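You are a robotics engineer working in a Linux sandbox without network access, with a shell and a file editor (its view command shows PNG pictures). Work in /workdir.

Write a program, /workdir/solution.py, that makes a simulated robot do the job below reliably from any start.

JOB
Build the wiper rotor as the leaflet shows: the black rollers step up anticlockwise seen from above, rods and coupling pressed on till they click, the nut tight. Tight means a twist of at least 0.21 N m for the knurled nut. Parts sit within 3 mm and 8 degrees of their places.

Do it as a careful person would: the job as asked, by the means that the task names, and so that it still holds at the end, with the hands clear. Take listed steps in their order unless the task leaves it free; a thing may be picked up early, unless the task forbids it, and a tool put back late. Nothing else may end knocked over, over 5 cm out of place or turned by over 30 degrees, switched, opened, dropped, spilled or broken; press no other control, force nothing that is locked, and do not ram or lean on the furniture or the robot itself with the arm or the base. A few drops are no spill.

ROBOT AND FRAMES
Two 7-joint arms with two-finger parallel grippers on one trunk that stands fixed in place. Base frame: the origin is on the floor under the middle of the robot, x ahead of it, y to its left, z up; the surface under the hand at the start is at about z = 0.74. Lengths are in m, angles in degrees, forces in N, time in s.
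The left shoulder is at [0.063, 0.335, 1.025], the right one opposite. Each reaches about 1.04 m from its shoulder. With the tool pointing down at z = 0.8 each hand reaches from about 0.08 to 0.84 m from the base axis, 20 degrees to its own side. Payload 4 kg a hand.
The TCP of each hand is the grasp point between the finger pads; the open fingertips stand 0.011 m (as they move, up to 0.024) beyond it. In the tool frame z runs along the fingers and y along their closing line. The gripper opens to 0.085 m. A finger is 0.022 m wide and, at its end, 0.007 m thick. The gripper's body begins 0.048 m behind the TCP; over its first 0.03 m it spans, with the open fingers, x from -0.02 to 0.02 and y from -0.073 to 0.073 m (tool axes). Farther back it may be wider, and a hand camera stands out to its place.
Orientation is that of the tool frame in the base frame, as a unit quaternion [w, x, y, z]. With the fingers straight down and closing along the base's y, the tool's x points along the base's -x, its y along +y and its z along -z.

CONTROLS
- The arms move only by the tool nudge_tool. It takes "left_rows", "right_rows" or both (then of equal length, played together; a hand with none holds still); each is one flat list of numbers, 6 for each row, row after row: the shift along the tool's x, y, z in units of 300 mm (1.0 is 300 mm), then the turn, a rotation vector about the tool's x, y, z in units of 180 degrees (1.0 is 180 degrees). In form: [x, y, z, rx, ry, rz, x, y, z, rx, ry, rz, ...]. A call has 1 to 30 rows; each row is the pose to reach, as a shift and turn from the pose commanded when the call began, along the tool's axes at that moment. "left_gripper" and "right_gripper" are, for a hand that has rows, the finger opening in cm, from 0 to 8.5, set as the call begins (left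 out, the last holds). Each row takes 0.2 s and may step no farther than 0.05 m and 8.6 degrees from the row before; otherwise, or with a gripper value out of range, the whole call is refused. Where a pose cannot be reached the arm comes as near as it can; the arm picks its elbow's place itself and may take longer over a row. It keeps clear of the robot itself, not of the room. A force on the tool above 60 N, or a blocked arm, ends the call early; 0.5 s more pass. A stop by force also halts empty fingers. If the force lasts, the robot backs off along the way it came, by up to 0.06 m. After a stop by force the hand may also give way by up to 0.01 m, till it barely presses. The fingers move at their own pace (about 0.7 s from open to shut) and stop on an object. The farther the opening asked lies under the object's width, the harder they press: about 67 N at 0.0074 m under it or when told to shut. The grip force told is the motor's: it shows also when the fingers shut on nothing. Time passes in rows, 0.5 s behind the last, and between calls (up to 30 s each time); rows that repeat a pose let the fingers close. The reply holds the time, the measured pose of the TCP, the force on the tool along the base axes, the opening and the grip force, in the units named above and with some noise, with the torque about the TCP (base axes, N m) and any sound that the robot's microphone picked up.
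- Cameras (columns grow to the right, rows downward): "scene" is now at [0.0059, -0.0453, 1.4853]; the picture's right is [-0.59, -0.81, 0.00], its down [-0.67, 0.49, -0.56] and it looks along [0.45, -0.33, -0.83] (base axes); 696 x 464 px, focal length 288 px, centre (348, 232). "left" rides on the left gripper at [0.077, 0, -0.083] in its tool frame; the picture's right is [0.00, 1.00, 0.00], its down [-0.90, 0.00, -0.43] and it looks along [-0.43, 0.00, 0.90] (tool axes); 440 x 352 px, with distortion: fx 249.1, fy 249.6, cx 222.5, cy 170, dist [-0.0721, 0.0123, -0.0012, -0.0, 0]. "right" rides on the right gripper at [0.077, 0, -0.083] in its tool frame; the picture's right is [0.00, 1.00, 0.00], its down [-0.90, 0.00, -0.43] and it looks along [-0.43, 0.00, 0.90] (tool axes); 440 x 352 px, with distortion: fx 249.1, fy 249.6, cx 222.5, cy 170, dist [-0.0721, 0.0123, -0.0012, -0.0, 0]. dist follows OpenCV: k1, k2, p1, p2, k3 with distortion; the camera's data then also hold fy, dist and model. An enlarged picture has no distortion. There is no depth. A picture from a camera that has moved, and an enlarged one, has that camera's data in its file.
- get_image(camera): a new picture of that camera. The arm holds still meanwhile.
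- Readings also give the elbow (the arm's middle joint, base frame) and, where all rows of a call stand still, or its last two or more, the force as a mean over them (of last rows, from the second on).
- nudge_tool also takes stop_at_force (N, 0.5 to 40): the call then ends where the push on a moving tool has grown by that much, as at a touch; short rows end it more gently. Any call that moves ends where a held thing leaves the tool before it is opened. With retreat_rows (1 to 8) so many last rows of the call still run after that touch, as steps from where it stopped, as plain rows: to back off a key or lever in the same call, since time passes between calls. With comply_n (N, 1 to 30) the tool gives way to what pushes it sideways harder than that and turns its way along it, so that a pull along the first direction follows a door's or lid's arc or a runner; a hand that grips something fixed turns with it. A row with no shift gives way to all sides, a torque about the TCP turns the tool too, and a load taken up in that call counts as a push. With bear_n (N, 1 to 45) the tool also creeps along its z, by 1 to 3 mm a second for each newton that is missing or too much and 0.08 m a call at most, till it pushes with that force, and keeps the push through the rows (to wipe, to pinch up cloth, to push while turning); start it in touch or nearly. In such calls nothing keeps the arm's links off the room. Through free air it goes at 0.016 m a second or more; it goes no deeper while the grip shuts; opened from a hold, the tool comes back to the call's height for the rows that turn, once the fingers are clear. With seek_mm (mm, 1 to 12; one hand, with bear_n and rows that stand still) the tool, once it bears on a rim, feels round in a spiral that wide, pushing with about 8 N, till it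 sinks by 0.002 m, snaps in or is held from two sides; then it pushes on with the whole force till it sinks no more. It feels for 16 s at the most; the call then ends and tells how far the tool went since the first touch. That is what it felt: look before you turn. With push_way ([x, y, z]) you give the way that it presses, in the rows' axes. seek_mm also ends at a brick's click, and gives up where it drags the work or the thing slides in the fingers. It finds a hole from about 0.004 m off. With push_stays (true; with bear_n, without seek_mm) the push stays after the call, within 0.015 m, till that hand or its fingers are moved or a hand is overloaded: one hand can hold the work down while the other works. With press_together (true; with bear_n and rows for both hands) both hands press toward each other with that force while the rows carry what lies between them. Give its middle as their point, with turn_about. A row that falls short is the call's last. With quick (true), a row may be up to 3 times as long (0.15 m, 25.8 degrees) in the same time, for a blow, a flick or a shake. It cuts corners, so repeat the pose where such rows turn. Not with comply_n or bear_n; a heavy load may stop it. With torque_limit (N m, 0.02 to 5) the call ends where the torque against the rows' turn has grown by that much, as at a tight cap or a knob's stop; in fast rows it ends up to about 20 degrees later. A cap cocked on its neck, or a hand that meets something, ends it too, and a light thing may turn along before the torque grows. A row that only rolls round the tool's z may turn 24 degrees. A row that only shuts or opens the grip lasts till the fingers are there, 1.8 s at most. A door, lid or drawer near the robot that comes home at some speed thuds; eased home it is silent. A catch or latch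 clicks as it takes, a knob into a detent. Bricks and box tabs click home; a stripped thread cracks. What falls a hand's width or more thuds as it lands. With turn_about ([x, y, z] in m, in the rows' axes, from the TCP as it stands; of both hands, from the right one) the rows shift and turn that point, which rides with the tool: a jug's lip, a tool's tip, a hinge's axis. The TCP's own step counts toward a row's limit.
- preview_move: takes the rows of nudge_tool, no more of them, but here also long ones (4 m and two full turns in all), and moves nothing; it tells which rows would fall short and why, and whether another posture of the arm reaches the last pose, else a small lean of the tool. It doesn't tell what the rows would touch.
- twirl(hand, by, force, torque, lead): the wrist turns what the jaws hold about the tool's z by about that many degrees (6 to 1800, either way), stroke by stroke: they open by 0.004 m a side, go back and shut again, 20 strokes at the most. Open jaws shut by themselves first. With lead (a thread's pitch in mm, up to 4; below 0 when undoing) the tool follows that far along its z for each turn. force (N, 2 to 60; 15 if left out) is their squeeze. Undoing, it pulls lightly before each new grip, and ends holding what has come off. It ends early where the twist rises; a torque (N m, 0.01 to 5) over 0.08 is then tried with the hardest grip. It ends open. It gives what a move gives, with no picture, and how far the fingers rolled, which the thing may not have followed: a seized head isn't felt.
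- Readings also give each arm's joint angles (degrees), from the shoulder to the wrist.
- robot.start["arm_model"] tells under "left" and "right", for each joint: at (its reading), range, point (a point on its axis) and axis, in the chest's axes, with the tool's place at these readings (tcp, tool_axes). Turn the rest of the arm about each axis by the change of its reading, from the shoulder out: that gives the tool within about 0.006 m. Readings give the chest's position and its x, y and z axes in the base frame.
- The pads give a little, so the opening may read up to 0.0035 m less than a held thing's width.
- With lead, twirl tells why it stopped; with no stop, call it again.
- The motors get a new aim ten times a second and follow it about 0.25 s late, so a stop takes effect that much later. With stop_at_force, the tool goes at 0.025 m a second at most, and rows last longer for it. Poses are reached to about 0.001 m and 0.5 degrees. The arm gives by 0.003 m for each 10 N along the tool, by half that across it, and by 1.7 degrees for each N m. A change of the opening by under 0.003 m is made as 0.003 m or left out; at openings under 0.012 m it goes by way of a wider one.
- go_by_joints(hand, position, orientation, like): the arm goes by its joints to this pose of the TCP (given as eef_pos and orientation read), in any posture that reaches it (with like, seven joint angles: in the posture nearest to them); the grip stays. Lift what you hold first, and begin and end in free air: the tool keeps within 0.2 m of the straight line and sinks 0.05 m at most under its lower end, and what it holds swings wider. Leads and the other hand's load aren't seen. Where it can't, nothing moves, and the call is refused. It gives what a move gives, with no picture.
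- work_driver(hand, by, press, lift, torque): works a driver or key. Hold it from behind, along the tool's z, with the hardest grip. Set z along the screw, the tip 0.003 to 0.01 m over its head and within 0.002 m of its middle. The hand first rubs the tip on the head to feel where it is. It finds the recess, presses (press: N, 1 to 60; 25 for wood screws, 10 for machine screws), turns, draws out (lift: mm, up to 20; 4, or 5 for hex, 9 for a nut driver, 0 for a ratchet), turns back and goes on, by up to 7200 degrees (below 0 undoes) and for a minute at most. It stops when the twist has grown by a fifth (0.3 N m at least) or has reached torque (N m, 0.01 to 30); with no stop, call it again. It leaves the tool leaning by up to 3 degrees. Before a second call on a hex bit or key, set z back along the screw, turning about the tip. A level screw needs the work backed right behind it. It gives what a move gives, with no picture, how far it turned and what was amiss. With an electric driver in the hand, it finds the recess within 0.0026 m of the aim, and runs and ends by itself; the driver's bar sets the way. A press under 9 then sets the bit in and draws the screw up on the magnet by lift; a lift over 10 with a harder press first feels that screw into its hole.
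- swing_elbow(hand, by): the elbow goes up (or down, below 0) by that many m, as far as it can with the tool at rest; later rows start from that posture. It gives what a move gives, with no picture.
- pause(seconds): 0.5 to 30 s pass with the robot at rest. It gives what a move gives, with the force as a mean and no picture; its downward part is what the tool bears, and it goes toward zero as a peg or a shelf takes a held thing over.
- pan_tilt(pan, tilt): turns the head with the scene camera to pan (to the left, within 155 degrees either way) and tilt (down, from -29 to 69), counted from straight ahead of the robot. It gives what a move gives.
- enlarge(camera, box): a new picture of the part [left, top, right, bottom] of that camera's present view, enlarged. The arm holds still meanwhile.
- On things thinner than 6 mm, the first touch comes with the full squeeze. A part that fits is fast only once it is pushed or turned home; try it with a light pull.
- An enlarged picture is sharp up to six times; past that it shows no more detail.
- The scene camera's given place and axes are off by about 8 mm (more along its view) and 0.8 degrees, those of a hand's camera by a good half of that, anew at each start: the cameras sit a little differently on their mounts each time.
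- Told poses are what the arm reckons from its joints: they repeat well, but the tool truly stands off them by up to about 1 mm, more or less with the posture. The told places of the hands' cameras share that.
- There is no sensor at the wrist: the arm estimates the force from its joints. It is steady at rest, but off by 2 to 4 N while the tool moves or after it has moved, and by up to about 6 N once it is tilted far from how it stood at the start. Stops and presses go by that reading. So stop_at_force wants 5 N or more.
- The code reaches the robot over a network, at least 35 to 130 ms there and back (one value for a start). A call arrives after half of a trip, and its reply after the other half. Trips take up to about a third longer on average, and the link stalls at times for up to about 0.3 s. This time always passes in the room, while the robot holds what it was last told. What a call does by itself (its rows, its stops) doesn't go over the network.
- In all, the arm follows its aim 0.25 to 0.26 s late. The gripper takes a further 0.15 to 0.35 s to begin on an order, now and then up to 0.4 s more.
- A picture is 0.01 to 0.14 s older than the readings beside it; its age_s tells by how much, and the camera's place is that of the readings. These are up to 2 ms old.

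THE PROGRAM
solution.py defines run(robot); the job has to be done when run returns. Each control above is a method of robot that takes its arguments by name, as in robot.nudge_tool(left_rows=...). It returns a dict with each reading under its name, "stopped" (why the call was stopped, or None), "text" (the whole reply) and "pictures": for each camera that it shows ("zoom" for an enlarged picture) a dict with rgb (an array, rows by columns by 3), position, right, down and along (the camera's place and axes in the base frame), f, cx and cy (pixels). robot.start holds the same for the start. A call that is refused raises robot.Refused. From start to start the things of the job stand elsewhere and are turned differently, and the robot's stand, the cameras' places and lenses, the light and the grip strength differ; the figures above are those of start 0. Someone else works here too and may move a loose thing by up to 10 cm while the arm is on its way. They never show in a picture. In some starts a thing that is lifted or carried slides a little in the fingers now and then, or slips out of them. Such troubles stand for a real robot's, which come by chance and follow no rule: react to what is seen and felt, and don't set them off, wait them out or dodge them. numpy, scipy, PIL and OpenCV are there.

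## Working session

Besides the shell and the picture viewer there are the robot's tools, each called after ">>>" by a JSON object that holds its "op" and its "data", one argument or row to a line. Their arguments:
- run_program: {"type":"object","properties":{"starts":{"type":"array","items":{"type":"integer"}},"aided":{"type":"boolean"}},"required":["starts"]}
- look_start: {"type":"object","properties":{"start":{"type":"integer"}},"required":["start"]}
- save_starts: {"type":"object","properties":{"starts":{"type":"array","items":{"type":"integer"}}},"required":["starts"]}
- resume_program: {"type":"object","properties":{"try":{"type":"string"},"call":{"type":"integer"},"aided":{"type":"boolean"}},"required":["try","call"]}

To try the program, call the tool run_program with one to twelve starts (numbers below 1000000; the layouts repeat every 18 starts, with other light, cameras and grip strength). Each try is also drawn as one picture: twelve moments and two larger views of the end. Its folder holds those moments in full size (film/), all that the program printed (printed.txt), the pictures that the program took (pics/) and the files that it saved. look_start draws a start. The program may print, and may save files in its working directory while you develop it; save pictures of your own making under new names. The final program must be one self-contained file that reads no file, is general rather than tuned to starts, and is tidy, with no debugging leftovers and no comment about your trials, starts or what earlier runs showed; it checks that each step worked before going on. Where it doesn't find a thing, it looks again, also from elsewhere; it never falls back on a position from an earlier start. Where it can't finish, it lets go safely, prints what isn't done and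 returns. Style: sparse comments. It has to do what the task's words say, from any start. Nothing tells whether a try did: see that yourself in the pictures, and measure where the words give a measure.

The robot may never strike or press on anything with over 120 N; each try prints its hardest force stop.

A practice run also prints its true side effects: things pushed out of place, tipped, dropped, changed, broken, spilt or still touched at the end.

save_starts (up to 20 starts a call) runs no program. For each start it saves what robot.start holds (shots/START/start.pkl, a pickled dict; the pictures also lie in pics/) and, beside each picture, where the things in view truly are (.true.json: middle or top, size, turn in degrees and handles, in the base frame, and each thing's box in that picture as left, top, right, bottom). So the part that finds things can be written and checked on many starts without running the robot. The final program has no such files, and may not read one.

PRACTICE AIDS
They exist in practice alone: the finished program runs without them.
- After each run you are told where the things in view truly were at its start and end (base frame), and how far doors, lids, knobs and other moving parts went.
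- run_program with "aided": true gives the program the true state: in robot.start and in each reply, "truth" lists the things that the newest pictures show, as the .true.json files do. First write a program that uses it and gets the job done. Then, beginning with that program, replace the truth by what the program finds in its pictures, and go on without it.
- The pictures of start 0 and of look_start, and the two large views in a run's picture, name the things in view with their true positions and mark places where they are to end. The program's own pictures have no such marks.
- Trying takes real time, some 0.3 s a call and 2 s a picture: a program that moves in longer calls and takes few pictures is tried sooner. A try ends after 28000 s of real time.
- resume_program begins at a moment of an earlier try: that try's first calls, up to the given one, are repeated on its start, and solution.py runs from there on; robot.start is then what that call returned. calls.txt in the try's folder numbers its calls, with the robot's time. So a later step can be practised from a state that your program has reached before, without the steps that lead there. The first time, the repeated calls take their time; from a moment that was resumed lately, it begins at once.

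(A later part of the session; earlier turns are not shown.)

```bash
cd /workdir; cat dev/debug.py dev/full.py dev/stress.py dev/t16.py dev/t17.py dev/resume.py dev/after.py dev/build.sh dev/mm.sh
```

```text
import pickle,time,sys,traceback
np.set_printoptions(precision=1,suppress=True,linewidth=200)
LOGF=open('log.txt','w'); NPIC=[0]; VIEWS=[]; JOINTS=[]
def log(*a): LOGF.write(' '.join(map(str,a))+'\n');LOGF.flush()
def vdict(v): return dict(rgb=v.rgb,position=v.told.p/1000,right=v.told.R[:,0],down=v.told.R[:,1],along=v.told.R[:,2],f=v.f,cx=v.centre[0]+.5,cy=v.centre[1]+.5)
def overlay(v,items,name,text=''):
    im=np.ascontiguousarray(v.rgb[...,::-1])
    for shape,pose,scr in items:
        X,_=v.outline(shape,pose,scr)
        for u in v.pixel(pose(X)): cv2.circle(im,tuple(np.round(u*16).astype(int)),8,(0,0,255),-1,cv2.LINE_AA,4)
    cv2.putText(im,f'{NPIC[0]} {name} {text}',(4,14),0,.45,(0,255,255),1,cv2.LINE_AA)
    cv2.imwrite(f'o{NPIC[0]:03d}.jpg',im,[1,92]);NPIC[0]+=1
_fit=fit
def fit(views,shape,pose,spread,**k):
    out=_fit(views,shape,pose,spread,**k)
    who=sys._getframe(1).f_code.co_name
    if who not in('best_yaw','sight_rack','<listcomp>','calibrate') and 'trim' not in k:
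        v=views[0];sup=v.support(shape,out,k.get('screens',()));d=(k.get('prior') or pose).inverse()*out
        log(f'  [{NPIC[0]}] fit {who}',out.p,'y %.1f'%out.yaw,'d',d.p,turn_of(d.R),'sup %.2f'%sup,*(['%.2f'%v.support(Shape([r],cores=shape.walls+shape.cores),out) for r in shape.rims[:4]] if who=='see_held' else []))
        overlay(v,[(shape,out,k.get('screens',()))],who,'%.2f'%sup)
    return out
_read=Hand.read; NCALL=[0]
def _r(self,reply):
    s=_read(self,reply)
    snd=[l for l in reply['text'].split('\n') if 'sound' in l.lower() or l.startswith('heard')]
    log(f"{sys._getframe(1).f_code.co_name}<{sys._getframe(2).f_code.co_name}<{sys._getframe(3).f_code.co_name} t={reply['clock']:.1f}",self.tool.p,'F',self.force,'w %.1f g %.0f'%(self.opening,reply[self.side+'_grasp_force']),(s or '')[15:75],*snd,*([self.joints.round().astype(int)] if sys._getframe(1).f_code.co_name=='jump' else []))
    if self.side=='right': JOINTS.append(np.r_[self.tool.p,self.tool.R.ravel(),self.joints,1000*vec(*reply['right_elbow'])])
    return s
Hand.read=_r
_snap=Hand.snap
def _s(self,box):
    v=_snap(self,box);VIEWS.append((NPIC[0],vdict(v),self.trim,self.opening));return v
Hand.snap=_s
def dump(): np.save('joints.npy',np.array(JOINTS));pickle.dump(VIEWS,open('views.pkl','wb'))
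STATES=[]
def _pp(p): return None if p is None else (p.p.tolist(),p.R.tolist())
def _state(j): return dict(rotor=_pp(j.rotor),rack=_pp(j.rack),leaflet=_pp(j.leaflet),parts=[(p.kind.label,_pp(p.pose),float(p.merit)) for p in j.parts],done=j.done,slot=None if j.slot is None else j.slot.tolist(),upset=j.upset,wound=j.wound,trim=j.hand.trim.tolist(),bias=j.hand.bias.tolist(),clock=j.hand.reply['clock'],calls=NCALL[0])
_ins2=Job.insist
def _i2(self,name,*a):
    STATES.append((name,_state(self)));pickle.dump(STATES,open('states.pkl','wb'));return _ins2(self,name,*a)
Job.insist=_i2
_print=print
def print(*a): _print(*a);log('PRINT',*a)
_insist=Job.insist
def _i(self,name,*a):
    log('==',name,'cpu %.0f'%time.process_time());return _insist(self,name,*a)
Job.insist=_i
_cg=Job.choose_grasp
def _c(self,part,seat,*a):
    r=_cg(self,part,seat,*a);log('  grasp',part.pose.p,np.array(r));return r
Job.choose_grasp=_c
_lu=Job.line_up
def _l(self,seat):
    r=_lu(self,seat);log('  lined',np.array(r),'foot',self.rotor.local(self.hand.tool(self.held.pose.p))-seat.foot,'grip',self.held.pose.p);return r
Job.line_up=_l
_gap=Job.gap
def _g(self,seat):
    r=_gap(self,seat);log('  gap %.1f'%r);return r
Job.gap=_g
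_rf=Job.rotor_spin
def _f(self):
    r=_rf(self);log('  spin %.1f'%r,'wound %.0f'%self.wound,'tq %.2f'%self.hand.torque[2],'F',self.hand.force,'rotor',self.rotor.p,'yaw %.1f'%self.rotor.yaw,'z %.1f'%self.hand.tool.p[2]);return r
Job.rotor_spin=_f
_sk=Job.plan_strokes
def _k(self,seat):
    r=_sk(self,seat);log('  stroke',r);return r
Job.plan_strokes=_k
_ts=Job.take_stock
def _s2(self,views):
    r=_ts(self,views);log('  stock',r,'trim',self.hand.trim,' '.join('%s(%d,%d,%.1f)'%(p.kind.label[:5],*p.pose.p[:2],p.merit) for p in self.parts));return r
Job.take_stock=_s2
_ex=Job.examine
def _e(self,part):
    n=len(VIEWS);r=_ex(self,part);log('  examine',part.kind.label,part.rest,part.middle,'%.2f'%part.merit,'views',n,len(VIEWS),'->',r and (r.rest,r.middle,round(bearing(r.pose.R[:,2])),round(r.pose.lean)));return r
Job.examine=_e
_ct=Job.choose_turn
def _t(self,part,seat):
    r=_ct(self,part,seat);log('  turn %.1f'%r[0],r[1] and (r[1].p,r[1].R[:,2]*100));return r
Job.choose_turn=_t
_cl=Job.choose_landing
def _la(self,rest):
    r=_cl(self,rest);log('  landing',rest,r and (r.p,r.R[:,2]*100));return r
Job.choose_landing=_la
_lr=Job.look_round
def _lo(self):
    _lr(self);log('  round',' '.join('%s%d(%d,%d,%.1f)'%(p.kind.label[:5],p.rest,*p.middle[:2],p.merit) for p in self.parts))
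Job.look_round=_lo
_run=run
def run(robot):
    try: _run(robot)
    except Exception: print(traceback.format_exc()[-600:])
    dump()

# dev only: opens the fingers on purpose during some carries; the nut and coupling are only picked and put back
class Stress: left=None; job=None; rng=None; want=None; truth={}
def _drop(hand,goal):
    job=Stress.job
    if Stress.left is None or not job.held or sys._getframe(2).f_code.co_name!='travel': return None
    d=norm(goal.p-hand.tool.p)
    if d<Stress.left:
        Stress.left-=d;return None
    t=Stress.left/d;Stress.left=None;a=hand.tool;v=turn_of(a.R.T@goal.R)*min(1,40/max(1,norm(turn_of(a.R.T@goal.R))))
    at=lambda s:Pose(a.p+min(s,1)*(goal.p-a.p),a.R@turn(min(s,1)*v))
    t0=max(0,t-30/d)
    if t0*d>3: hand.play(eased([a,at(t0)],.8))
    step=min(20/d,6/max(1,norm(v)))
    hand.play([at(t0+k*step) for k in(1,2,3)],grip=hand.opening+12);hand.grip(0)
    log('DROP',job.held.kind.label,hand.tool.p,'rel rotor',job.rotor.local(hand.tool.p));_print('DROP',job.held.kind.label,job.rotor.local(hand.tool.p).round())
    return 'the held thing left the tool'
_jump,_go=Hand.jump,Hand.go
def _j(self,goal): return _drop(self,goal) or _jump(self,goal)
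def _go2(self,goal,*a,**k): return _drop(self,goal) or _go(self,goal,*a,**k)
Hand.jump,Hand.go=_j,_go2
_carry=Job.carry
def _ca(self,goal):
    if Stress.want:
        Stress.want=False;total=norm((goal.p-self.hand.tool.p)[:2])+abs(goal.p[2]-self.hand.tool.p[2])
        Stress.left=Stress.rng.uniform(max(20,total-260),total-5) if Stress.rng.random()<.8 else Stress.rng.uniform(5,80)
    try: return _carry(self,goal)
    finally: Stress.left=None
Job.carry=_ca
class Spy:
    def __init__(s,r): s.r=r
    def __getattr__(s,n): return getattr(s.r,n)
    def enlarge(s,**k):
        r=s.r.enlarge(**k);t=r.get('truth') or []
        for x in (t.get('things',[]) if isinstance(t,dict) else t):
            key=(x['name'],*np.round(1000*vec(*x.get('centre',x.get('top',(0,0,0))))).astype(int).tolist())
            if key[3]<790 and not any(o[0]==key[0] and norm(vec(*o[1:])-key[1:])<2.5 for o in Stress.truth) and not Stress.job.held:
                Stress.truth[key]=1;log('TRUTH',key,{a:b for a,b in x.items() if a not in('name','centre','box')})
        return r
def _ins3(self,name,step,*a):
    log('==',name,'cpu %.0f'%time.process_time());STATES.append((name,_state(self)));pickle.dump(STATES,open('states.pkl','wb'));bad=0
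    for _ in range(8):
        try: return step(*a)
        except (Trouble,self.robot.Refused) as t:
            log('PRINT',name,t);bad+='to be had' in str(t)
            if 'cut short' not in str(t): _print(name,t)
            if bad>1: break
    raise GiveUp(name)
Job.insist=_ins3
def _build(self):
    Stress.job=self;self.hand.robot=Spy(self.robot);Stress.rng=np.random.default_rng(int(abs(self.hand.joints).sum()*1000+self.robot.start['pictures']['scene']['rgb'].sum()));self.prepare()
    todo=seats()
    while todo:
        seat=todo.pop(0);Stress.want=Stress.rng.random()<{ROD:.25,RING:.5,BLACK:.5,WHITE:.35,SPIDER:.3,DISH:.5}.get(seat.kind,.7)
        try:
            if seat.kind in(NUT,COUPLING):
                def trial():
                    if self.held and not self.holding(): self.trace_loss(seat)
                    if not self.held: self.fetch(seat)
                    self.line_up(seat);self.lift(30);self.put_down()
                self.insist(seat.name,trial)
            else: self.insist(seat.name,self.fit_part,seat)
        except GiveUp as e:
            print('LOST',e);dump();self.held=None;seat.kind.count-=1;self.parts=[p for p in self.parts if p.standing]
            if seat.kind is ROD: break
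            for s in todo:
                if norm((s.foot-seat.foot)[:2])<1 and s.kind is not COUPLING: s.foot=s.foot-seat.kind.height*UP;s.rise=s.entry-s.foot[2]
        self.done+=1
Job.build=_build
exec(open('/workdir/dev/load.py').read())
import re
K={k.label:k for k in LOOSE+[ROD]};K5={k[:5]:v for k,v in K.items()}
def loadviews(run):
    V=pickle.load(open(run+'/views.pkl','rb'))
    def get(a,b):
        out=[]
        for x in V[a:b]:
            v=View(x[1],x[2]);v.boxes=np.delete(gripper_boxes(x[3]),range(1,7),0);out.append(v)
        return out
    return get
def jobat(run,L,i):
    """a Job as it was at log line i"""
    S=dict(pickle.load(open(run+'/states.pkl','rb')));name=[l for l in L[:i] if l.startswith('== ')][-1][3:].split(' cpu')[0];s=S[name]
    j=Job.__new__(Job);P=lambda v:Pose(v[0],np.array(v[1]));j.rotor,j.rack,j.leaflet=P(s['rotor']),P(s['rack']),P(s['leaflet']);j.held=None;j.done=s['done'];j.fitted=seats()[:j.done]
    j.parts=[Part(K[l],P(p),m) for l,p,m in s['parts']];j.missed=[];j.bumps=[];j.upset=True;j.slot=vec(*s['slot']);j.lost=None
    return j,name
def cases(pattern):
    for run in sorted(glob.glob('/workdir/runs/'+pattern)):
        L=open(run+'/log.txt').read().split('\n');get=loadviews(run)
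        for i,l in enumerate(L):
            m=re.match(r'  examine (.*?) (\d+) \[(.*?)\] (\S+) views (\d+) (\d+) -> (.*)',l)
            if not m or m[5]==m[6]: continue
            kind=K[m[1]];mid=vec(*m[3].split());j,name=jobat(run,L,i)
            stock=[x for x in L[:i] if x.startswith('  stock')][-1];now=[vec(float(x),float(y),BENCH) for a,x,y in re.findall(r'([a-z][a-z ]{4})\d*\((-?\d+),(-?\d+),',stock)]
            j.parts=[p for p in j.parts if norm((p.middle-mid)[:2])>15 and (p.kind is ROD and p.pose.p[1]<j.slot[1]-70 or any(norm((p.pose.p-q)[:2])<8 for q in now))]
            yaw=0
            if kind is ROD:
                y=[re.search(r' y (\S+)',x) for x in L[i-3:i] if 'fit settle' in x];yaw=float(y[-1][1]) if y else 0
            yield run[14:],int(m[5]),get(int(m[5]),int(m[6])),Part(kind,kind.at_rest(vec(*mid[:2],BENCH),yaw,int(m[2]))),j,m[7]
if __name__=='__main__':
    out=[]
    for run,a,views,part,j,res in cases(sys.argv[1]):
        screens=j.screens()+[p.screen for p in j.parts];kind=part.kind;spot=vec(*part.middle[:2],BENCH)
        if kind is ROD: best=settle(views,kind,spot,bearing(part.pose.R[:,2]),90,screens,20)
        else:
            if res=='None': continue
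            r=re.match(r'\((\d+), array.*\), (-?\d+), ',res);best=settle(views,kind,spot,int(r[2]),int(r[1]),screens,8)
        out.append((kind.label,res=='None',round(best.merit,2),run[9:],a))
    for k in K:
        print(k,[(m,r,a) if m<.85 else m for kk,no,m,r,a in sorted(out) if kk==k and not no],'NONE',[(m,r,a) for kk,no,m,r,a in sorted(out) if kk==k and no])
exec(open('/workdir/dev/t16.py').read().split("if __name__")[0])
ims=[]
for arg in sys.argv[1:]:
    s,a0=arg.split(':')
    for run,a,views,part,j,res in cases(s):
        if a!=int(a0): continue
        screens=j.screens()+[p.screen for p in j.parts];t0=time.time();p=identify(views,part,screens)
        print(run,a,part.kind.label,res[:50],'->',p and (p.middle,'lean %.0f'%p.pose.lean,'yaw %.0f'%bearing(p.pose.R[:,2]),'m %.2f'%p.merit,p.askew),'%.1fs'%(time.time()-t0))
        ims+=[draw(v,[(p.kind.body,p.pose)] if p else []) for v in views]+[np.zeros((9,9,3),np.uint8)]*(3-len(views))
mont(ims,3,'/tmp/m.png',.8 if len(ims)>9 else 1)
"""resume.py run_dir 'step name' [hooks...]: builds solution.py to carry on from that step; prints the call number."""
import sys,os,re,pickle,subprocess
rd,step=sys.argv[1:3];hooks=sys.argv[3:]
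if os.path.exists(rd+'/states.pkl'):
    st=[s for n,s in pickle.load(open(rd+'/states.pkl','rb')) if n==step][0]
else:
    sys.argv=sys.argv[:1];src=open('/workdir/dev/t11.py').read().split("if __name__")[0];exec(src)
    j=mkjob(int(rd.split('start')[-1]));L=open(rd+'/log.txt').read().split('\n');k=[i for i,l in enumerate(L) if l.startswith('== '+step)][0]
    m=[re.search(r'measure_rotor \[(.*?)\] y (\S+)',l) for l in L[:k]];m=[x for x in m if x][-1]
    pp=lambda p:(p.p.tolist(),p.R.tolist())
    S=seats();done=[s.name for s in S].index(step);parts=list(j.parts)
    for l in L[:k]:
        g=re.search(r'fit pick \[(.*?)\]',l)
        if g:
            p=vec(*g.group(1).split());q=min(parts,key=lambda q:norm(q.pose.p-p))
            if norm(q.pose.p-p)<10: parts.remove(q)
    left={s.kind for s in S[done:]};parts=[p for p in parts if p.kind in left]
    stock=[l for l in L[:k] if l.startswith('  stock') or l.startswith('  round')][-1];K={q.label[:5]:q for q in LOOSE+[ROD]}
    picks=[vec(*g.group(1).split()) for g in (re.search(r'fit pick \[(.*?)\]',l) for l in L[L.index(stock):k]) if g]
    parts=[Part(K[a],upright((float(x),float(y),BENCH))) for a,x,y in re.findall(r'([a-z][a-z ]{4})\d*\((-?\d+),(-?\d+),',stock)]
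    parts=[p for p in parts if p.kind in left and all(norm(p.pose.p-q)>10 for q in picks)]
    clock=float([re.search(r't=(\S+)',l).group(1) for l in L[:k] if ' t=' in l][-1])
    st=dict(rotor=pp(upright(vec(*m.group(1).split()),float(m.group(2)))),rack=pp(j.rack),leaflet=pp(j.leaflet),parts=[(p.kind.label,pp(p.pose),1.0) for p in parts],
        done=done,slot=j.rack(RACK_SLOTS[0]).tolist(),upset=False,wound=0.0,trim=pickle.load(open(rd+'/views.pkl','rb'))[-1][2].tolist(),bias=[0,0,0],clock=clock)
call=[int(l.split()[0]) for l in open(rd+'/calls.txt') if 'enlarge' not in l and float(l.split()[1])<=st['clock']+0.06][-1]
s0=pickle.load(open('/workdir/shots/0/start.pkl','rb'));MODEL={k:s0[k] for k in ('arm_model','chest position')}
open('/tmp/state.py','w').write(f'''
_ci=Chain.__init__
Chain.__init__=lambda self,start,side:_ci(self,{MODEL!r},side)
STATE={st!r}
def _prep(self):
    s=STATE;P=lambda v:Pose(v[0],np.array(v[1]));K={{k.label:k for k in LOOSE+[ROD]}}
    self.rotor,self.rack,self.leaflet=P(s['rotor']),P(s['rack']),P(s['leaflet'])
    self.parts=[Part(K[l],P(p),m) for l,p,m in s['parts']];self.slot=vec(*s['slot']);self.upset=s['upset'];self.wound=s['wound']
    self.hand.trim=vec(*s['trim']);self.hand.bias=vec(*s['bias']);self.hand.read(self.robot.start);self.done=s['done'];self.fitted=seats()[:self.done]
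def _build(self):
    _prep(self)
    for seat in seats()[self.done:globals().get('UNTIL',99)]:
        self.insist(seat.name,self.fit_part,seat);self.done+=1
Job.build=_build
''')
subprocess.run(['/workdir/dev/build.sh','dev/debug.py','dev/full.py','/tmp/state.py',*hooks])
print('call',call,'clock',st['clock'],[(p[0],[round(v) for v in p[1][0]]) for p in st['parts']])
"""after.py run_dir 'regex in log' count [skip] [scale]: montage of the pictures taken after that log line -> /tmp/m.png"""
import sys,re,pickle,numpy as np,cv2
sys.path.insert(0,'/workdir/dev')
from mont import mont
def index(rd,pat,nth=0):
    L=open(rd+'/log.txt').read().split('\n');k=[i for i,l in enumerate(L) if re.search(pat,l)][nth]
    t=float([re.search(r' t=(\S+)',l).group(1) for l in L[:k] if ' t=' in l][-1])
    C=[l.split() for l in open(rd+'/calls.txt')];j=[i for i,c in enumerate(C) if 'enlarge' not in c[3] and float(c[1])<=t+.06][-1]
    return sum('enlarge' in c[3] for c in C[:j]),int(C[j][0])
if __name__=='__main__':
    rd,pat,n=sys.argv[1],sys.argv[2],int(sys.argv[3]);pat,_,nth=pat.partition('#');i,call=index(rd,pat,int(nth or 0));i+=int((sys.argv[4:]or[0])[0]);V=pickle.load(open(rd+'/views.pkl','rb'));ims=[]
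    for k in range(i,min(i+n,len(V))):
        im=np.ascontiguousarray(V[k][1]['rgb'][...,::-1]);cv2.putText(im,str(k),(4,16),0,.6,(0,255,255),2);ims.append(im)
    mont(ims,min(n,int((sys.argv[6:]or[3])[0])),'/tmp/m.png',float((sys.argv[5:]or[1])[0]));print('view',i,'call',call)
#!/bin/bash
cd /workdir; cat src/*.py "$@" > solution.py; python -c "import ast;ast.parse(open('solution.py').read())"
#!/bin/bash
# mm.sh "start [faults]" ... : runs the mock two at a time
export OMP_NUM_THREADS=1 OPENBLAS_NUM_THREADS=1; cd /workdir
printf '%s\n' "$@" | xargs -P2 -I{} bash -c 'python dev/mock.py {} 2>&1 | cut -c1-170 | uniq -c | tail -${N:-12}'
```

```bash
cd /workdir; cat dev/mock.py; cat dev/t15.py; cat dev/t11.py | head -60
```

```text
"""Offline stand-in for the robot: kinematics, crude contacts and a ray-cast picture. usage: mock.py start [solution] [fault...]"""
import sys,os,pickle,json,runpy,time
import numpy as np, cv2
G={}
for f in ('a_geom','b_vision','d_hand','e_plan'): exec(open(f'/workdir/src/{f}.py').read(),G)
globals().update({k:v for k,v in G.items() if not k.startswith('__')})
THREAD_RUN=11
STEELC,BRASS=(150,150,152),(190,160,70)
TUBES={ROD:[(0,0,0,129,5,0,STEELC),(0,0,129,130.5,4.5,0,STEELC),(0,0,130.5,132,3.8,0,STEELC),(0,0,132,133.5,3.1,0,STEELC),(0,0,133.5,135,2.5,0,(200,200,200))],RING:[(0,0,0,9,10.7,6.3,(190,135,75))],BLACK:[(0,0,0,20,12.8,7.3,(25,25,27))],
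 WHITE:[(0,0,0,36,12.8,7.3,(225,225,228))],DISH:[(0,0,0,12,27,24.4,STEELC),(0,0,0,3,25,7,(110,110,112)),(0,0,0,14,12,7.25,STEELC)],
 NUT:[(0,0,5,17,15.6,6.25,BRASS),(0,0,0,5,10.7,6.25,BRASS)],COUPLING:[(0,0,8,12,17,5.3,(25,25,25)),(0,0,0,22,16.8,5.3,(220,170,40)),(0,0,15,22,6,0,(220,170,40))],
 SPIDER:[(0,0,0,20,14.5,7.25,STEELC)]+[(s[0],s[1],0,8,11,5.6,STEELC) for s in SOCKETS]}
ROTOR=[(0,0,0,12,60,0,(120,120,124))]+[(x,y,12,20,10.6,6.7,(175,175,178)) for x,y,_ in SOCKETS]+[(x,y,a,b,r-.3,0,STEELC) for x,y,a,b,r in SHAFT.cores]
class Thing:
    def __init__(s,kind,pose): s.kind,s.pose,s.on=kind,pose,False
def cast(eye,D,things,boxes):
    n=len(D);T=(BENCH-eye[2])/np.minimum(D[:,2],-1e-3);C=np.tile(vec(55,88,68),(n,1))
    def put(i,t,ok,col,N):
        ok=ok&(t>1)&(t<T[i]);j=i[ok];T[j]=t[ok];C[j]=vec(*col)*(0.55+0.45*np.clip(N[ok]@vec(.3,.3,.9),-.5,1))[:,None]
    Dn=D/np.linalg.norm(D,axis=1)[:,None]
    def near(c,r):
        v=c-eye;return np.nonzero(v@v-(Dn@v)**2<r*r)[0]
    for tubes,P in things:
        for x,y,z0,z1,r,ri,col in tubes:
            i=near(P((x,y,(z0+z1)/2)),np.hypot(r,(z1-z0)/2)+1)
            if not len(i): continue
            o=P.local(eye)-(x,y,0);d=D[i]@P.R
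            for z,sg in((z1,1),(z0,-1)):
                t=(z-o[2])/(d[:,2]+1e-12);q=np.hypot(*(o[:2]+t[:,None]*d[:,:2]).T)
                put(i,t,(q<r)&(q>=ri),col,np.tile(sg*P.R[:,2],(len(i),1)))
            for rr,sg in((r,-1),(ri,1)):
                if not rr: continue
                a=(d[:,:2]**2).sum(1)+1e-12;b=d[:,:2]@o[:2];disc=b*b-a*(o[:2]@o[:2]-rr*rr)
                t=(-b+sg*np.sqrt(np.maximum(disc,0)))/a;p=o+t[:,None]*d
                put(i,t,(disc>0)&(p[:,2]>z0)&(p[:,2]<z1),vec(*col)*(1 if sg<0 else .6),(-sg*p*(1,1,0)/rr)@P.R.T)
    for lo,hi,P,col in boxes:
        lo,hi=vec(*lo),vec(*hi);i=near(P((lo+hi)/2),norm(hi-lo)/2+1)
        if not len(i): continue
        o=P.local(eye);d=D[i]@P.R+1e-12;a,b=(lo-o)/d,(hi-o)/d;m=np.minimum(a,b);t=m.max(1)
        put(i,t,t<np.maximum(a,b).min(1),col,(-np.eye(3)[m.argmax(1)]*np.sign(d))@P.R.T)
    return C
class Robot:
    class Refused(Exception): pass
    def __init__(s,start,faults):
        s.start=pickle.load(open(f'/workdir/shots/{start%18}/start.pkl','rb'));s.rng=np.random.default_rng(start);s.faults=faults
        th={}
        for c in ['scene','left','right']:
            for t in json.load(open(f'/workdir/shots/{start%18}/pics/000_{c}.true.json'))['things']: th[(t['name'],tuple(t['centre']))]=t
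        K={'thrust ring':RING,'short roller':BLACK,'long roller':WHITE,'top spider':SPIDER,'distributor dish':DISH};s.things=[];rods=[]
        for t in th.values():
            p=vec(1000*t['centre'][0],1000*t['centre'][1],BENCH);yaw=[v for k,v in t.items() if 'turn' in k or 'yaw' in k][0]
            if t['name']=='rotor shaft': s.rotor=upright(p,yaw-90)
            elif t['name']=='guide rod': rods.append(p)
            elif t['name'] in K: s.things.append(Thing(K[t['name']],upright(p,yaw)))
        s.rack=upright(min(rods,key=lambda p:p[1])-(0,60,0));s.leaf=s.rack*upright((50,-45,0));s.things+=[Thing(ROD,upright(s.rack(q))) for q in RACK_SLOTS]
        for k in LOOSE:
            while sum(t.kind is k for t in s.things)<k.count:
                p=s.rack((s.rng.uniform(-400,0),s.rng.uniform(-200,330),0))
                if min(norm(p-t.pose.p)-30*(t.kind is SPIDER) for t in s.things)>62 and norm(p-s.rotor.p)>100: s.things.append(Thing(k,upright(p)))
        s.tool={};s.w={'left':85,'right':85};s.t=0;s.held=None;s.F=0;s.tq=0;s.calls=0;s.pics=0;s.trim=np.r_[s.rng.normal(0,2.5,3),s.rng.normal(0,.3,3)];s.picks=0;s.carry=0;s.sunk=0
        s.C=Chain(s.start,'right');s.q=vec(*s.start['right_joint angles']);s.hits=set()
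        for h in s.w: w,x,y,z=s.start[h+'_orientation'];s.tool[h]=Pose(1000*vec(*s.start[h+'_eef_pos']),Rotation.from_quat([x,y,z,w]).as_matrix())
    def reply(s,stopped=None,heard=''):
        r=dict(stopped=stopped,text=heard,clock=s.t,pictures={});s.calls+=1
        for h,T in s.tool.items():
            x,y,z,w=Rotation.from_matrix(T.R).as_quat()
            r.update({h+'_eef_pos':list(T.p/1000),h+'_orientation':[w,x,y,z],h+'_opening':s.w[h]/1000,h+'_force':[0,0,s.F],h+'_ft_torque':[0,0,s.tq+s.rng.normal(0,.12)],h+'_joint angles':list(s.q),h+'_elbow':list(s.C.forward(s.q)[1][3]/1000),h+'_grasp_force':50})
        return r
    def floor(s,t,free=False):
        q=s.rotor.local(t.pose.p);r=np.hypot(*q[:2]);k=t.kind
        if r>60 or t.pose.lean>20: return BENCH
        below=[o for o in s.things if o is not t and o.on and norm((o.pose.p-t.pose.p)[:2])<4 and o.kind is not ROD]
        if r<2.5: z=max([BENCH+SHOULDER]+[o.pose.p[2]+o.kind.height for o in below]);return z+(max(0,getattr(t,'run',THREAD_RUN)) if k is NUT else 4 if k is COUPLING else 0)
        if min(norm((q-c)[:2]) for c in SOCKETS)<2.5: return BENCH+ROD_FOOT if k is ROD else max([BENCH+20]+[o.pose.p[2]+o.kind.height for o in below])
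        return BENCH+12
    def lay(s,t,p,yaw,lean=90):
        on=norm((p-s.rotor.p)[:2])<60
        t.pose=t.kind.at_rest(vec(p[0],p[1],BENCH+12*on),yaw,0 if lean==180 and not t.kind.keyed else lean)
    def grip(s,w):
        T=s.tool['right']
        if s.held and w>s.held.kind.width:
            t=s.held;s.held=None;s.F=s.tq=s.sunk=0;z=s.floor(t);t.on=z>BENCH+12 or z==BENCH+ROD_FOOT
            cone=np.degrees(np.arctan2(t.kind.width,t.kind.height));ln=t.pose.lean
            if ln>max(cone,5): s.lay(t,t.pose((0,0,t.kind.height/2)),bearing(t.pose.R[:,2]),180 if ln>180-cone else 90)
            elif ln>4 and not t.on: t.pose=upright((*t.pose((0,0,t.kind.height/2))[:2],BENCH),0)
            else:
                if not t.on and t.pose.p[2]-z>4: print('MOCK drop',t.kind.label,t.pose.p[2]-z)
                xy=min([s.rotor.p]+[s.rotor(c) for c in SOCKETS],key=lambda c:norm((c-t.pose.p)[:2]))[:2] if t.on else t.pose.p[:2]
                t.pose=upright((*xy,z),t.pose.yaw)
        if not s.held:
            for t in s.things:
                a=T.local(t.pose(np.linspace(0,t.kind.height,30)[:,None]*UP));a=a[(abs(a[:,0])<12)&(a[:,2]>-16)&(a[:,2]<tip_reach(t.kind.width)+2)&(abs(a[:,1])<s.w['right']/2)]
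                if len(a) and w<t.kind.width:
                    t.pose=t.pose.shifted(-a[0,1]*T.R[:,1])
                    if t.pose.lean>45 and not t.kind.keyed and (T.R.T@t.pose.R[:,2])[2]>0: t.pose=t.pose*Pose(t.kind.height*UP,turn([0,180,0]))
                    s.held,s.g=t,T.inverse()*t.pose;s.carry=0;s.picks+=not t.on;break
        s.w['right']=s.held.kind.width-1.5 if s.held else w
    def nudge_tool(s,left_rows=None,right_rows=None,left_gripper=None,right_gripper=None,stop_at_force=None,quick=False,torque_limit=None,bear_n=None,push_way=None,seek_mm=None):
        if bear_n:
            s.F=bear_n;s.sunk=bear_n/1.2*bool(s.held);s.t+=1.4;return s.reply(None,'heard: snap' if bear_n>(20 if not s.held else 13) else '')
        h='left' if left_rows else 'right';rows=np.array(left_rows or right_rows).reshape(-1,6);assert 1<=len(rows)<=30
        O=s.tool[h].shifted(-s.sunk*UP*(h=='right'));P=[O]+[O*Pose(300*r[:3],turn(180*r[3:])) for r in rows]
        for a,b in zip(P,P[1:]):
            v=turn_of(a.R.T@b.R);lim=3 if quick else 1
            if norm(b.p-a.p)>50*lim or norm(v)>(24 if norm(v[:2])<.01 else 8.6*lim): print('MOCK refused',norm(b.p-a.p),v);raise s.Refused('row')
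        s.t+=.2*len(rows)+.6
        if h=='left':
            s.tool[h]=P[-1];return s.reply()
        if right_gripper is not None: s.grip(10*right_gripper)
        heard='';F0=s.F;tq0=s.tq
        for a,b in zip(P,P[1:]):
            sp=posture(b)
            if sp[0]>734 or abs(sp[2])>175 or sp[1]>120: print('MOCK posture',np.round(sp),b.p.round())
            n=1+int(max(norm(b.p-a.p)/(.5 if stop_at_force else 50),norm(turn_of(a.R.T@b.R))/3*bool(torque_limit)))
            for k in range(1,n+1):
                T=Pose(a.p+(b.p-a.p)*k/n,a.R@turn(turn_of(a.R.T@b.R)*k/n));t=s.held
                if t:
                    yaw=t.pose.yaw;t.pose=T*s.g;s.carry+=norm((T.p-s.tool[h].p)[:2])
                    if t.kind is NUT and t.on:
                        t.run=getattr(t,'run',THREAD_RUN)+wrap(t.pose.yaw-yaw)*THREAD_PITCH/360;over=-t.run*360/THREAD_PITCH-35
                        if over>0:
                            t.run+=over*THREAD_PITCH/360
                            if 'weak' not in s.faults:
                                M=upright(s.rotor.p,-over)*Pose(-s.rotor.p);s.rotor=M*s.rotor
                                for o in s.things:
                                    if o.on and o is not t: o.pose=M*o.pose
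                        s.tq=min(max(0,-t.run*360/THREAD_PITCH*.009),max(0,s.tq-.1*wrap(t.pose.yaw-yaw)))
                    s.sunk=max(0,s.floor(t)-t.pose(t.kind.hull)[:,2].min());s.F=1.2*s.sunk;T=T.shifted(s.sunk*UP);t.pose=T*s.g
                    if t.kind in(ROD,COUPLING) and s.F>11 and F0<=11 and s.floor(t)>BENCH: heard='heard: snap'
                    if s.slips(): s.tool[h]=T;return s.reply('the held thing left the tool','heard: thud')
                s.tool[h]=T
                if k==n: s.track(T)
                if stop_at_force and s.F-F0>stop_at_force: return s.reply('force',heard)
                if torque_limit and s.tq-tq0>torque_limit: return s.reply('torque',heard)
        return s.reply(None,heard)
    def swing_elbow(s,hand,by): print('MOCK swing');return s.reply()
    def pause(s,seconds): s.t+=seconds;return s.reply()
    def track(s,G):
        for _ in range(3):
            T,P,A=s.C.forward(s.q);e=np.r_[(G.p-T.p)/1000,np.radians(turn_of(G.R@T.R.T))]
            s.q=s.q+np.degrees(np.linalg.pinv(np.vstack([np.cross(A,T.p-P).T/1000,A.T]),1e-3)@e)
        s.watch(G,P)
    def watch(s,T,P):
        def once(*a):
            if a[0] not in s.hits: print('MOCK',*a,'t',round(s.t))
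            s.hits.add(a[0])
        if (abs(s.q)>[175,126,175,145,175,117,175]).any(): once('limit',s.q.round())
        if P[3,1]-62<s.rack.p[1]-250: once('elbow at wall',P[3].round())
        B=gripper_boxes(s.w['right'])
        if T.p[1]-extent(T.R,B)[1]<s.rack.p[1]-250: once('hand at wall',T.p.round())
        if T.p[2]-extent(T.R,B)[2]<BENCH-1: once('hand in mat',T.p.round())
        for name,X in [(t.kind.label,t.pose(t.kind.hull)) for t in s.things if t is not s.held]+[('furniture',np.vstack([s.rack(RACK.tops()),s.leaf(LEAFLET)])),('shaft',s.rotor((DISC+SHAFT).tops()))]:
            q=T.local(X)[:,None]
            if ((q>B[:,0]+1.5)&(q<B[:,1]-1.5)).all(-1).any(): once('touch '+name,T.p.round())
    def go_by_joints(s,hand,position,orientation,like):
        w,x,y,z=orientation;G=Pose(1000*vec(*position),Rotation.from_quat([x,y,z,w]).as_matrix());q0,q1=s.q,vec(*like)
        E=s.C.forward(q1)[0]
        if norm(E.p-G.p)>3 or norm(turn_of(E.R.T@G.R))>1 or (abs(q1)>[175,126,175,145,175,117,175]).any(): print('MOCK jump refused',G.p.round(),q1.round(),norm(E.p-G.p));raise s.Refused('joints')
        s.t+=.8+abs(q1-q0).max()/20;s.jumps=getattr(s,'jumps',0)+1
        for s.q in np.linspace(q0,q1,12)[1:]:
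            T,P,_=s.C.forward(s.q);s.watch(T,P);s.carry+=norm((T.p-s.tool[hand].p)[:2]);s.tool[hand]=T
            if s.held:
                s.held.pose=T*s.g
                if s.slips(): return s.reply('the held thing left the tool','heard: thud')
        s.tool[hand]=G
        if s.held: s.held.pose=G*s.g
        return s.reply()
    def slips(s):
        t=s.held
        for f in s.faults:
            if f==f'seat{s.picks}' and s.floor(t)>BENCH+12*(t.kind is not ROD) and s.floor(t)!=BENCH+12 or f==f'slot{s.picks}' and t.pose.p[2]>BENCH+10:
                s.faults=[g for g in s.faults if g!=f];s.grip(85);s.w['right']=0;print('MOCK slide',t.kind.label,t.pose.p.round());return True
            if f==f'drop{s.picks}' and s.carry>60:
                s.faults=[g for g in s.faults if g!=f];s.held=None;s.w['right']=0;s.lay(t,t.pose.p+np.r_[s.rng.normal(0,15,2),0],s.rng.uniform(0,360),180 if 'flip' in s.faults else 90);print('MOCK slip',t.kind.label,t.pose.p.round())
                return True
    def enlarge(s,camera,box):
        l,t,r,b=box;k=min(440/(r-l),352/(b-t));W,H=int(round((r-l)*k)),int(round((b-t)*k));f=LENS_F*k*.95;c=((LENS_CENTRE-(l,t))*k-(W/2,H/2))*.95+(W/2,H/2)
        T=s.tool['right'];told=T*MOUNT;E=told.varied(s.trim);u,v=np.meshgrid(np.arange(W)+.5,np.arange(H)+.5)
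        D=np.stack([(u-c[0])/f,(v-c[1])/f,1+0*u],-1).reshape(-1,3)@E.R.T
        boxes=[((-19,-79.5,0),(19,79.5,30),s.rack,(200,200,205)),((0,0,0),(1,420,300),s.leaf*Pose(R=turn([0,27.5,0])),(235,230,225))]+[(a,b,T,(40,40,42)) for a,b in gripper_boxes(s.w['right'])[7:]]
        for t in s.things:
            if t.kind is SPIDER: boxes+=[((12,-5.5,0),(35,5.5,8),t.pose*upright((0,0,0),120*j),STEELC) for j in range(3)]
        C=cast(E.p,D,[(TUBES[t.kind],t.pose) for t in s.things]+[(ROTOR,s.rotor)],boxes).reshape(H,W,3)
        rgb=np.clip(cv2.GaussianBlur(C,(0,0),.9)+s.rng.normal(0,1.5,C.shape),0,255).astype(np.uint8);s.pics+=1;s.t+=.2
        return dict(pictures=dict(zoom=dict(rgb=rgb,position=told.p/1000,right=told.R[:,0],down=told.R[:,1],along=told.R[:,2],f=f,cx=c[0],cy=c[1])))
if __name__=='__main__':
    st=int(sys.argv[1]);d=f'/workdir/mock/{st}';os.system(f'rm -rf {d};mkdir -p {d};cp /workdir/solution.py {d}');os.chdir(d);t0=time.time()
    R=Robot(st,sys.argv[2:]);runpy.run_path('solution.py')['run'](R)
    print('MOCK end',st,'on',sum(t.on for t in R.things),'/',len(R.things),'t %.0f jumps %d calls %d pics %d real %.0f'%(R.t,R.jumps,R.calls,R.pics,time.time()-t0))
"""Monte Carlo at planning level: a part drops somewhere and rolls till it meets something; is there a way to get it?"""
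exec(open('/workdir/dev/t11.py').read().split("if __name__")[0])
rng=np.random.default_rng(int(sys.argv[1]));S=seats();tally={}
def solid(p): return p.pose(np.vstack([p.kind.shape.tops()*(1,1,t) for t in np.linspace(0,1,12 if p.kind is ROD else 4)]))
for n in range(int(sys.argv[2])):
    st=rng.integers(18);j=mkjob(st);k=rng.integers(19);seat=S[k];kind=seat.kind
    if kind is SPIDER: continue
    for s in S[:k+1]:
        src=min((p for p in j.parts if p.kind is s.kind),key=lambda p:norm(p.pose.p-j.rotor.p));j.parts.remove(src)
    j.fitted=S[:k];j.slot=j.rack(RACK_SLOTS[min(k,2)])
    foot=j.leaflet(segment((0,0,0),(0,420,0),3)[0])
    obst=np.vstack([solid(p) for p in j.parts]+[j.rotor(circle(0,0,0,r,120)[0]) for r in (60,45,30,15)]+[j.rack(RACK.tops()),foot,j.rack(segment((-430,-250,0),(300,-250,0),3)[0])])
    rest=90 if kind is ROD or rng.random()<.6 else 180 if kind.keyed and rng.random()<.5 else 0
    for _ in range(100):
        t=rng.random();spot=src.pose.p*(1-t)+t*j.rotor.p+np.r_[rng.normal(0,40,2),0];yaw=rng.uniform(0,360)
        part=Part(kind,kind.at_rest(spot,yaw,rest))
        if distance(solid(part),obst).min()>4 and j.on_mat(part) and j.rack.local(spot)[0]>-410 and j.rack.local(spot)[1]>-230: break
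    for _ in range(int(rng.exponential(60))):
        q=Part(kind,part.pose.shifted(heading(yaw+90)))
        if distance(solid(q),obst).min()<1.5 or j.rack.local(q.middle)[0]<-415: break
        part=q
    j.parts.append(part);way=[];t0=time.time()
    for _ in range(4):
        if (j.choose_grasp(part,seat) if part.standing else j.choose_turn(part,seat))[0]<np.inf: way.append('direct');break
        if j.choose_shift(part): way.append('shift');break
        ap=lambda o:distance(o.points,part.points).min()
        o=next((o for o in sorted(j.parts,key=ap) if o is not part and ap(o)<60 and (o.kind is not ROD or o.rest) and j.choose_shift(o)),None)
        if not o: way.append('FAIL');break
        j.parts.remove(o);way.append('room')
    key=' '.join(way);tally[key]=tally.get(key,0)+1
    if way[-1] in('FAIL','room'): print(st,k,kind.label,rest,part.middle[:2].round(),'yaw %.0f'%yaw,'rack',j.rack.local(part.middle)[:2].round(),'leaf',j.leaflet.local(part.middle)[:2].round(),'rotor %.0f'%norm((part.middle-j.rotor.p)[:2]),'reach %.0f'%norm((part.middle-SHOULDERS['right'])[:2]),key,'%.0fs'%(time.time()-t0),flush=True)
print(tally)
exec(open('/workdir/dev/load.py').read())
sys.path.insert(0,'/workdir/dev')
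import runpy
M=runpy.run_path('/workdir/dev/mock.py')
def mkjob(st):
    R=M['Robot'](st,[]);j=Job(R);P=lambda p:Pose(p.p,p.R)
    j.rotor,j.rack,j.leaflet=P(R.rotor),P(R.rack),P(R.leaf);K={k.label:k for k in LOOSE+[ROD]}
    j.parts=[Part(K[t.kind.label],P(t.pose)) for t in R.things];return j
if __name__=='__main__':
  for st in range(18):
    j=mkjob(st);S=seats();out=[]
    for k in range(3):
        j.fitted=S[:k];row=[]
        for tilt in (-45,-50,-55,-60):
            rod=Part(ROD,ROD.at_rest(vec(400,0,BENCH),0,90));tool=fallen_grasp(rod,0,tilt);g=tool.inverse()*rod.pose
            row.append(j.placing(g,S[k],j.cloud())[0])
        out.append(np.round(row,1))
    print(st,j.rotor.p[:2].round(),*out)
```

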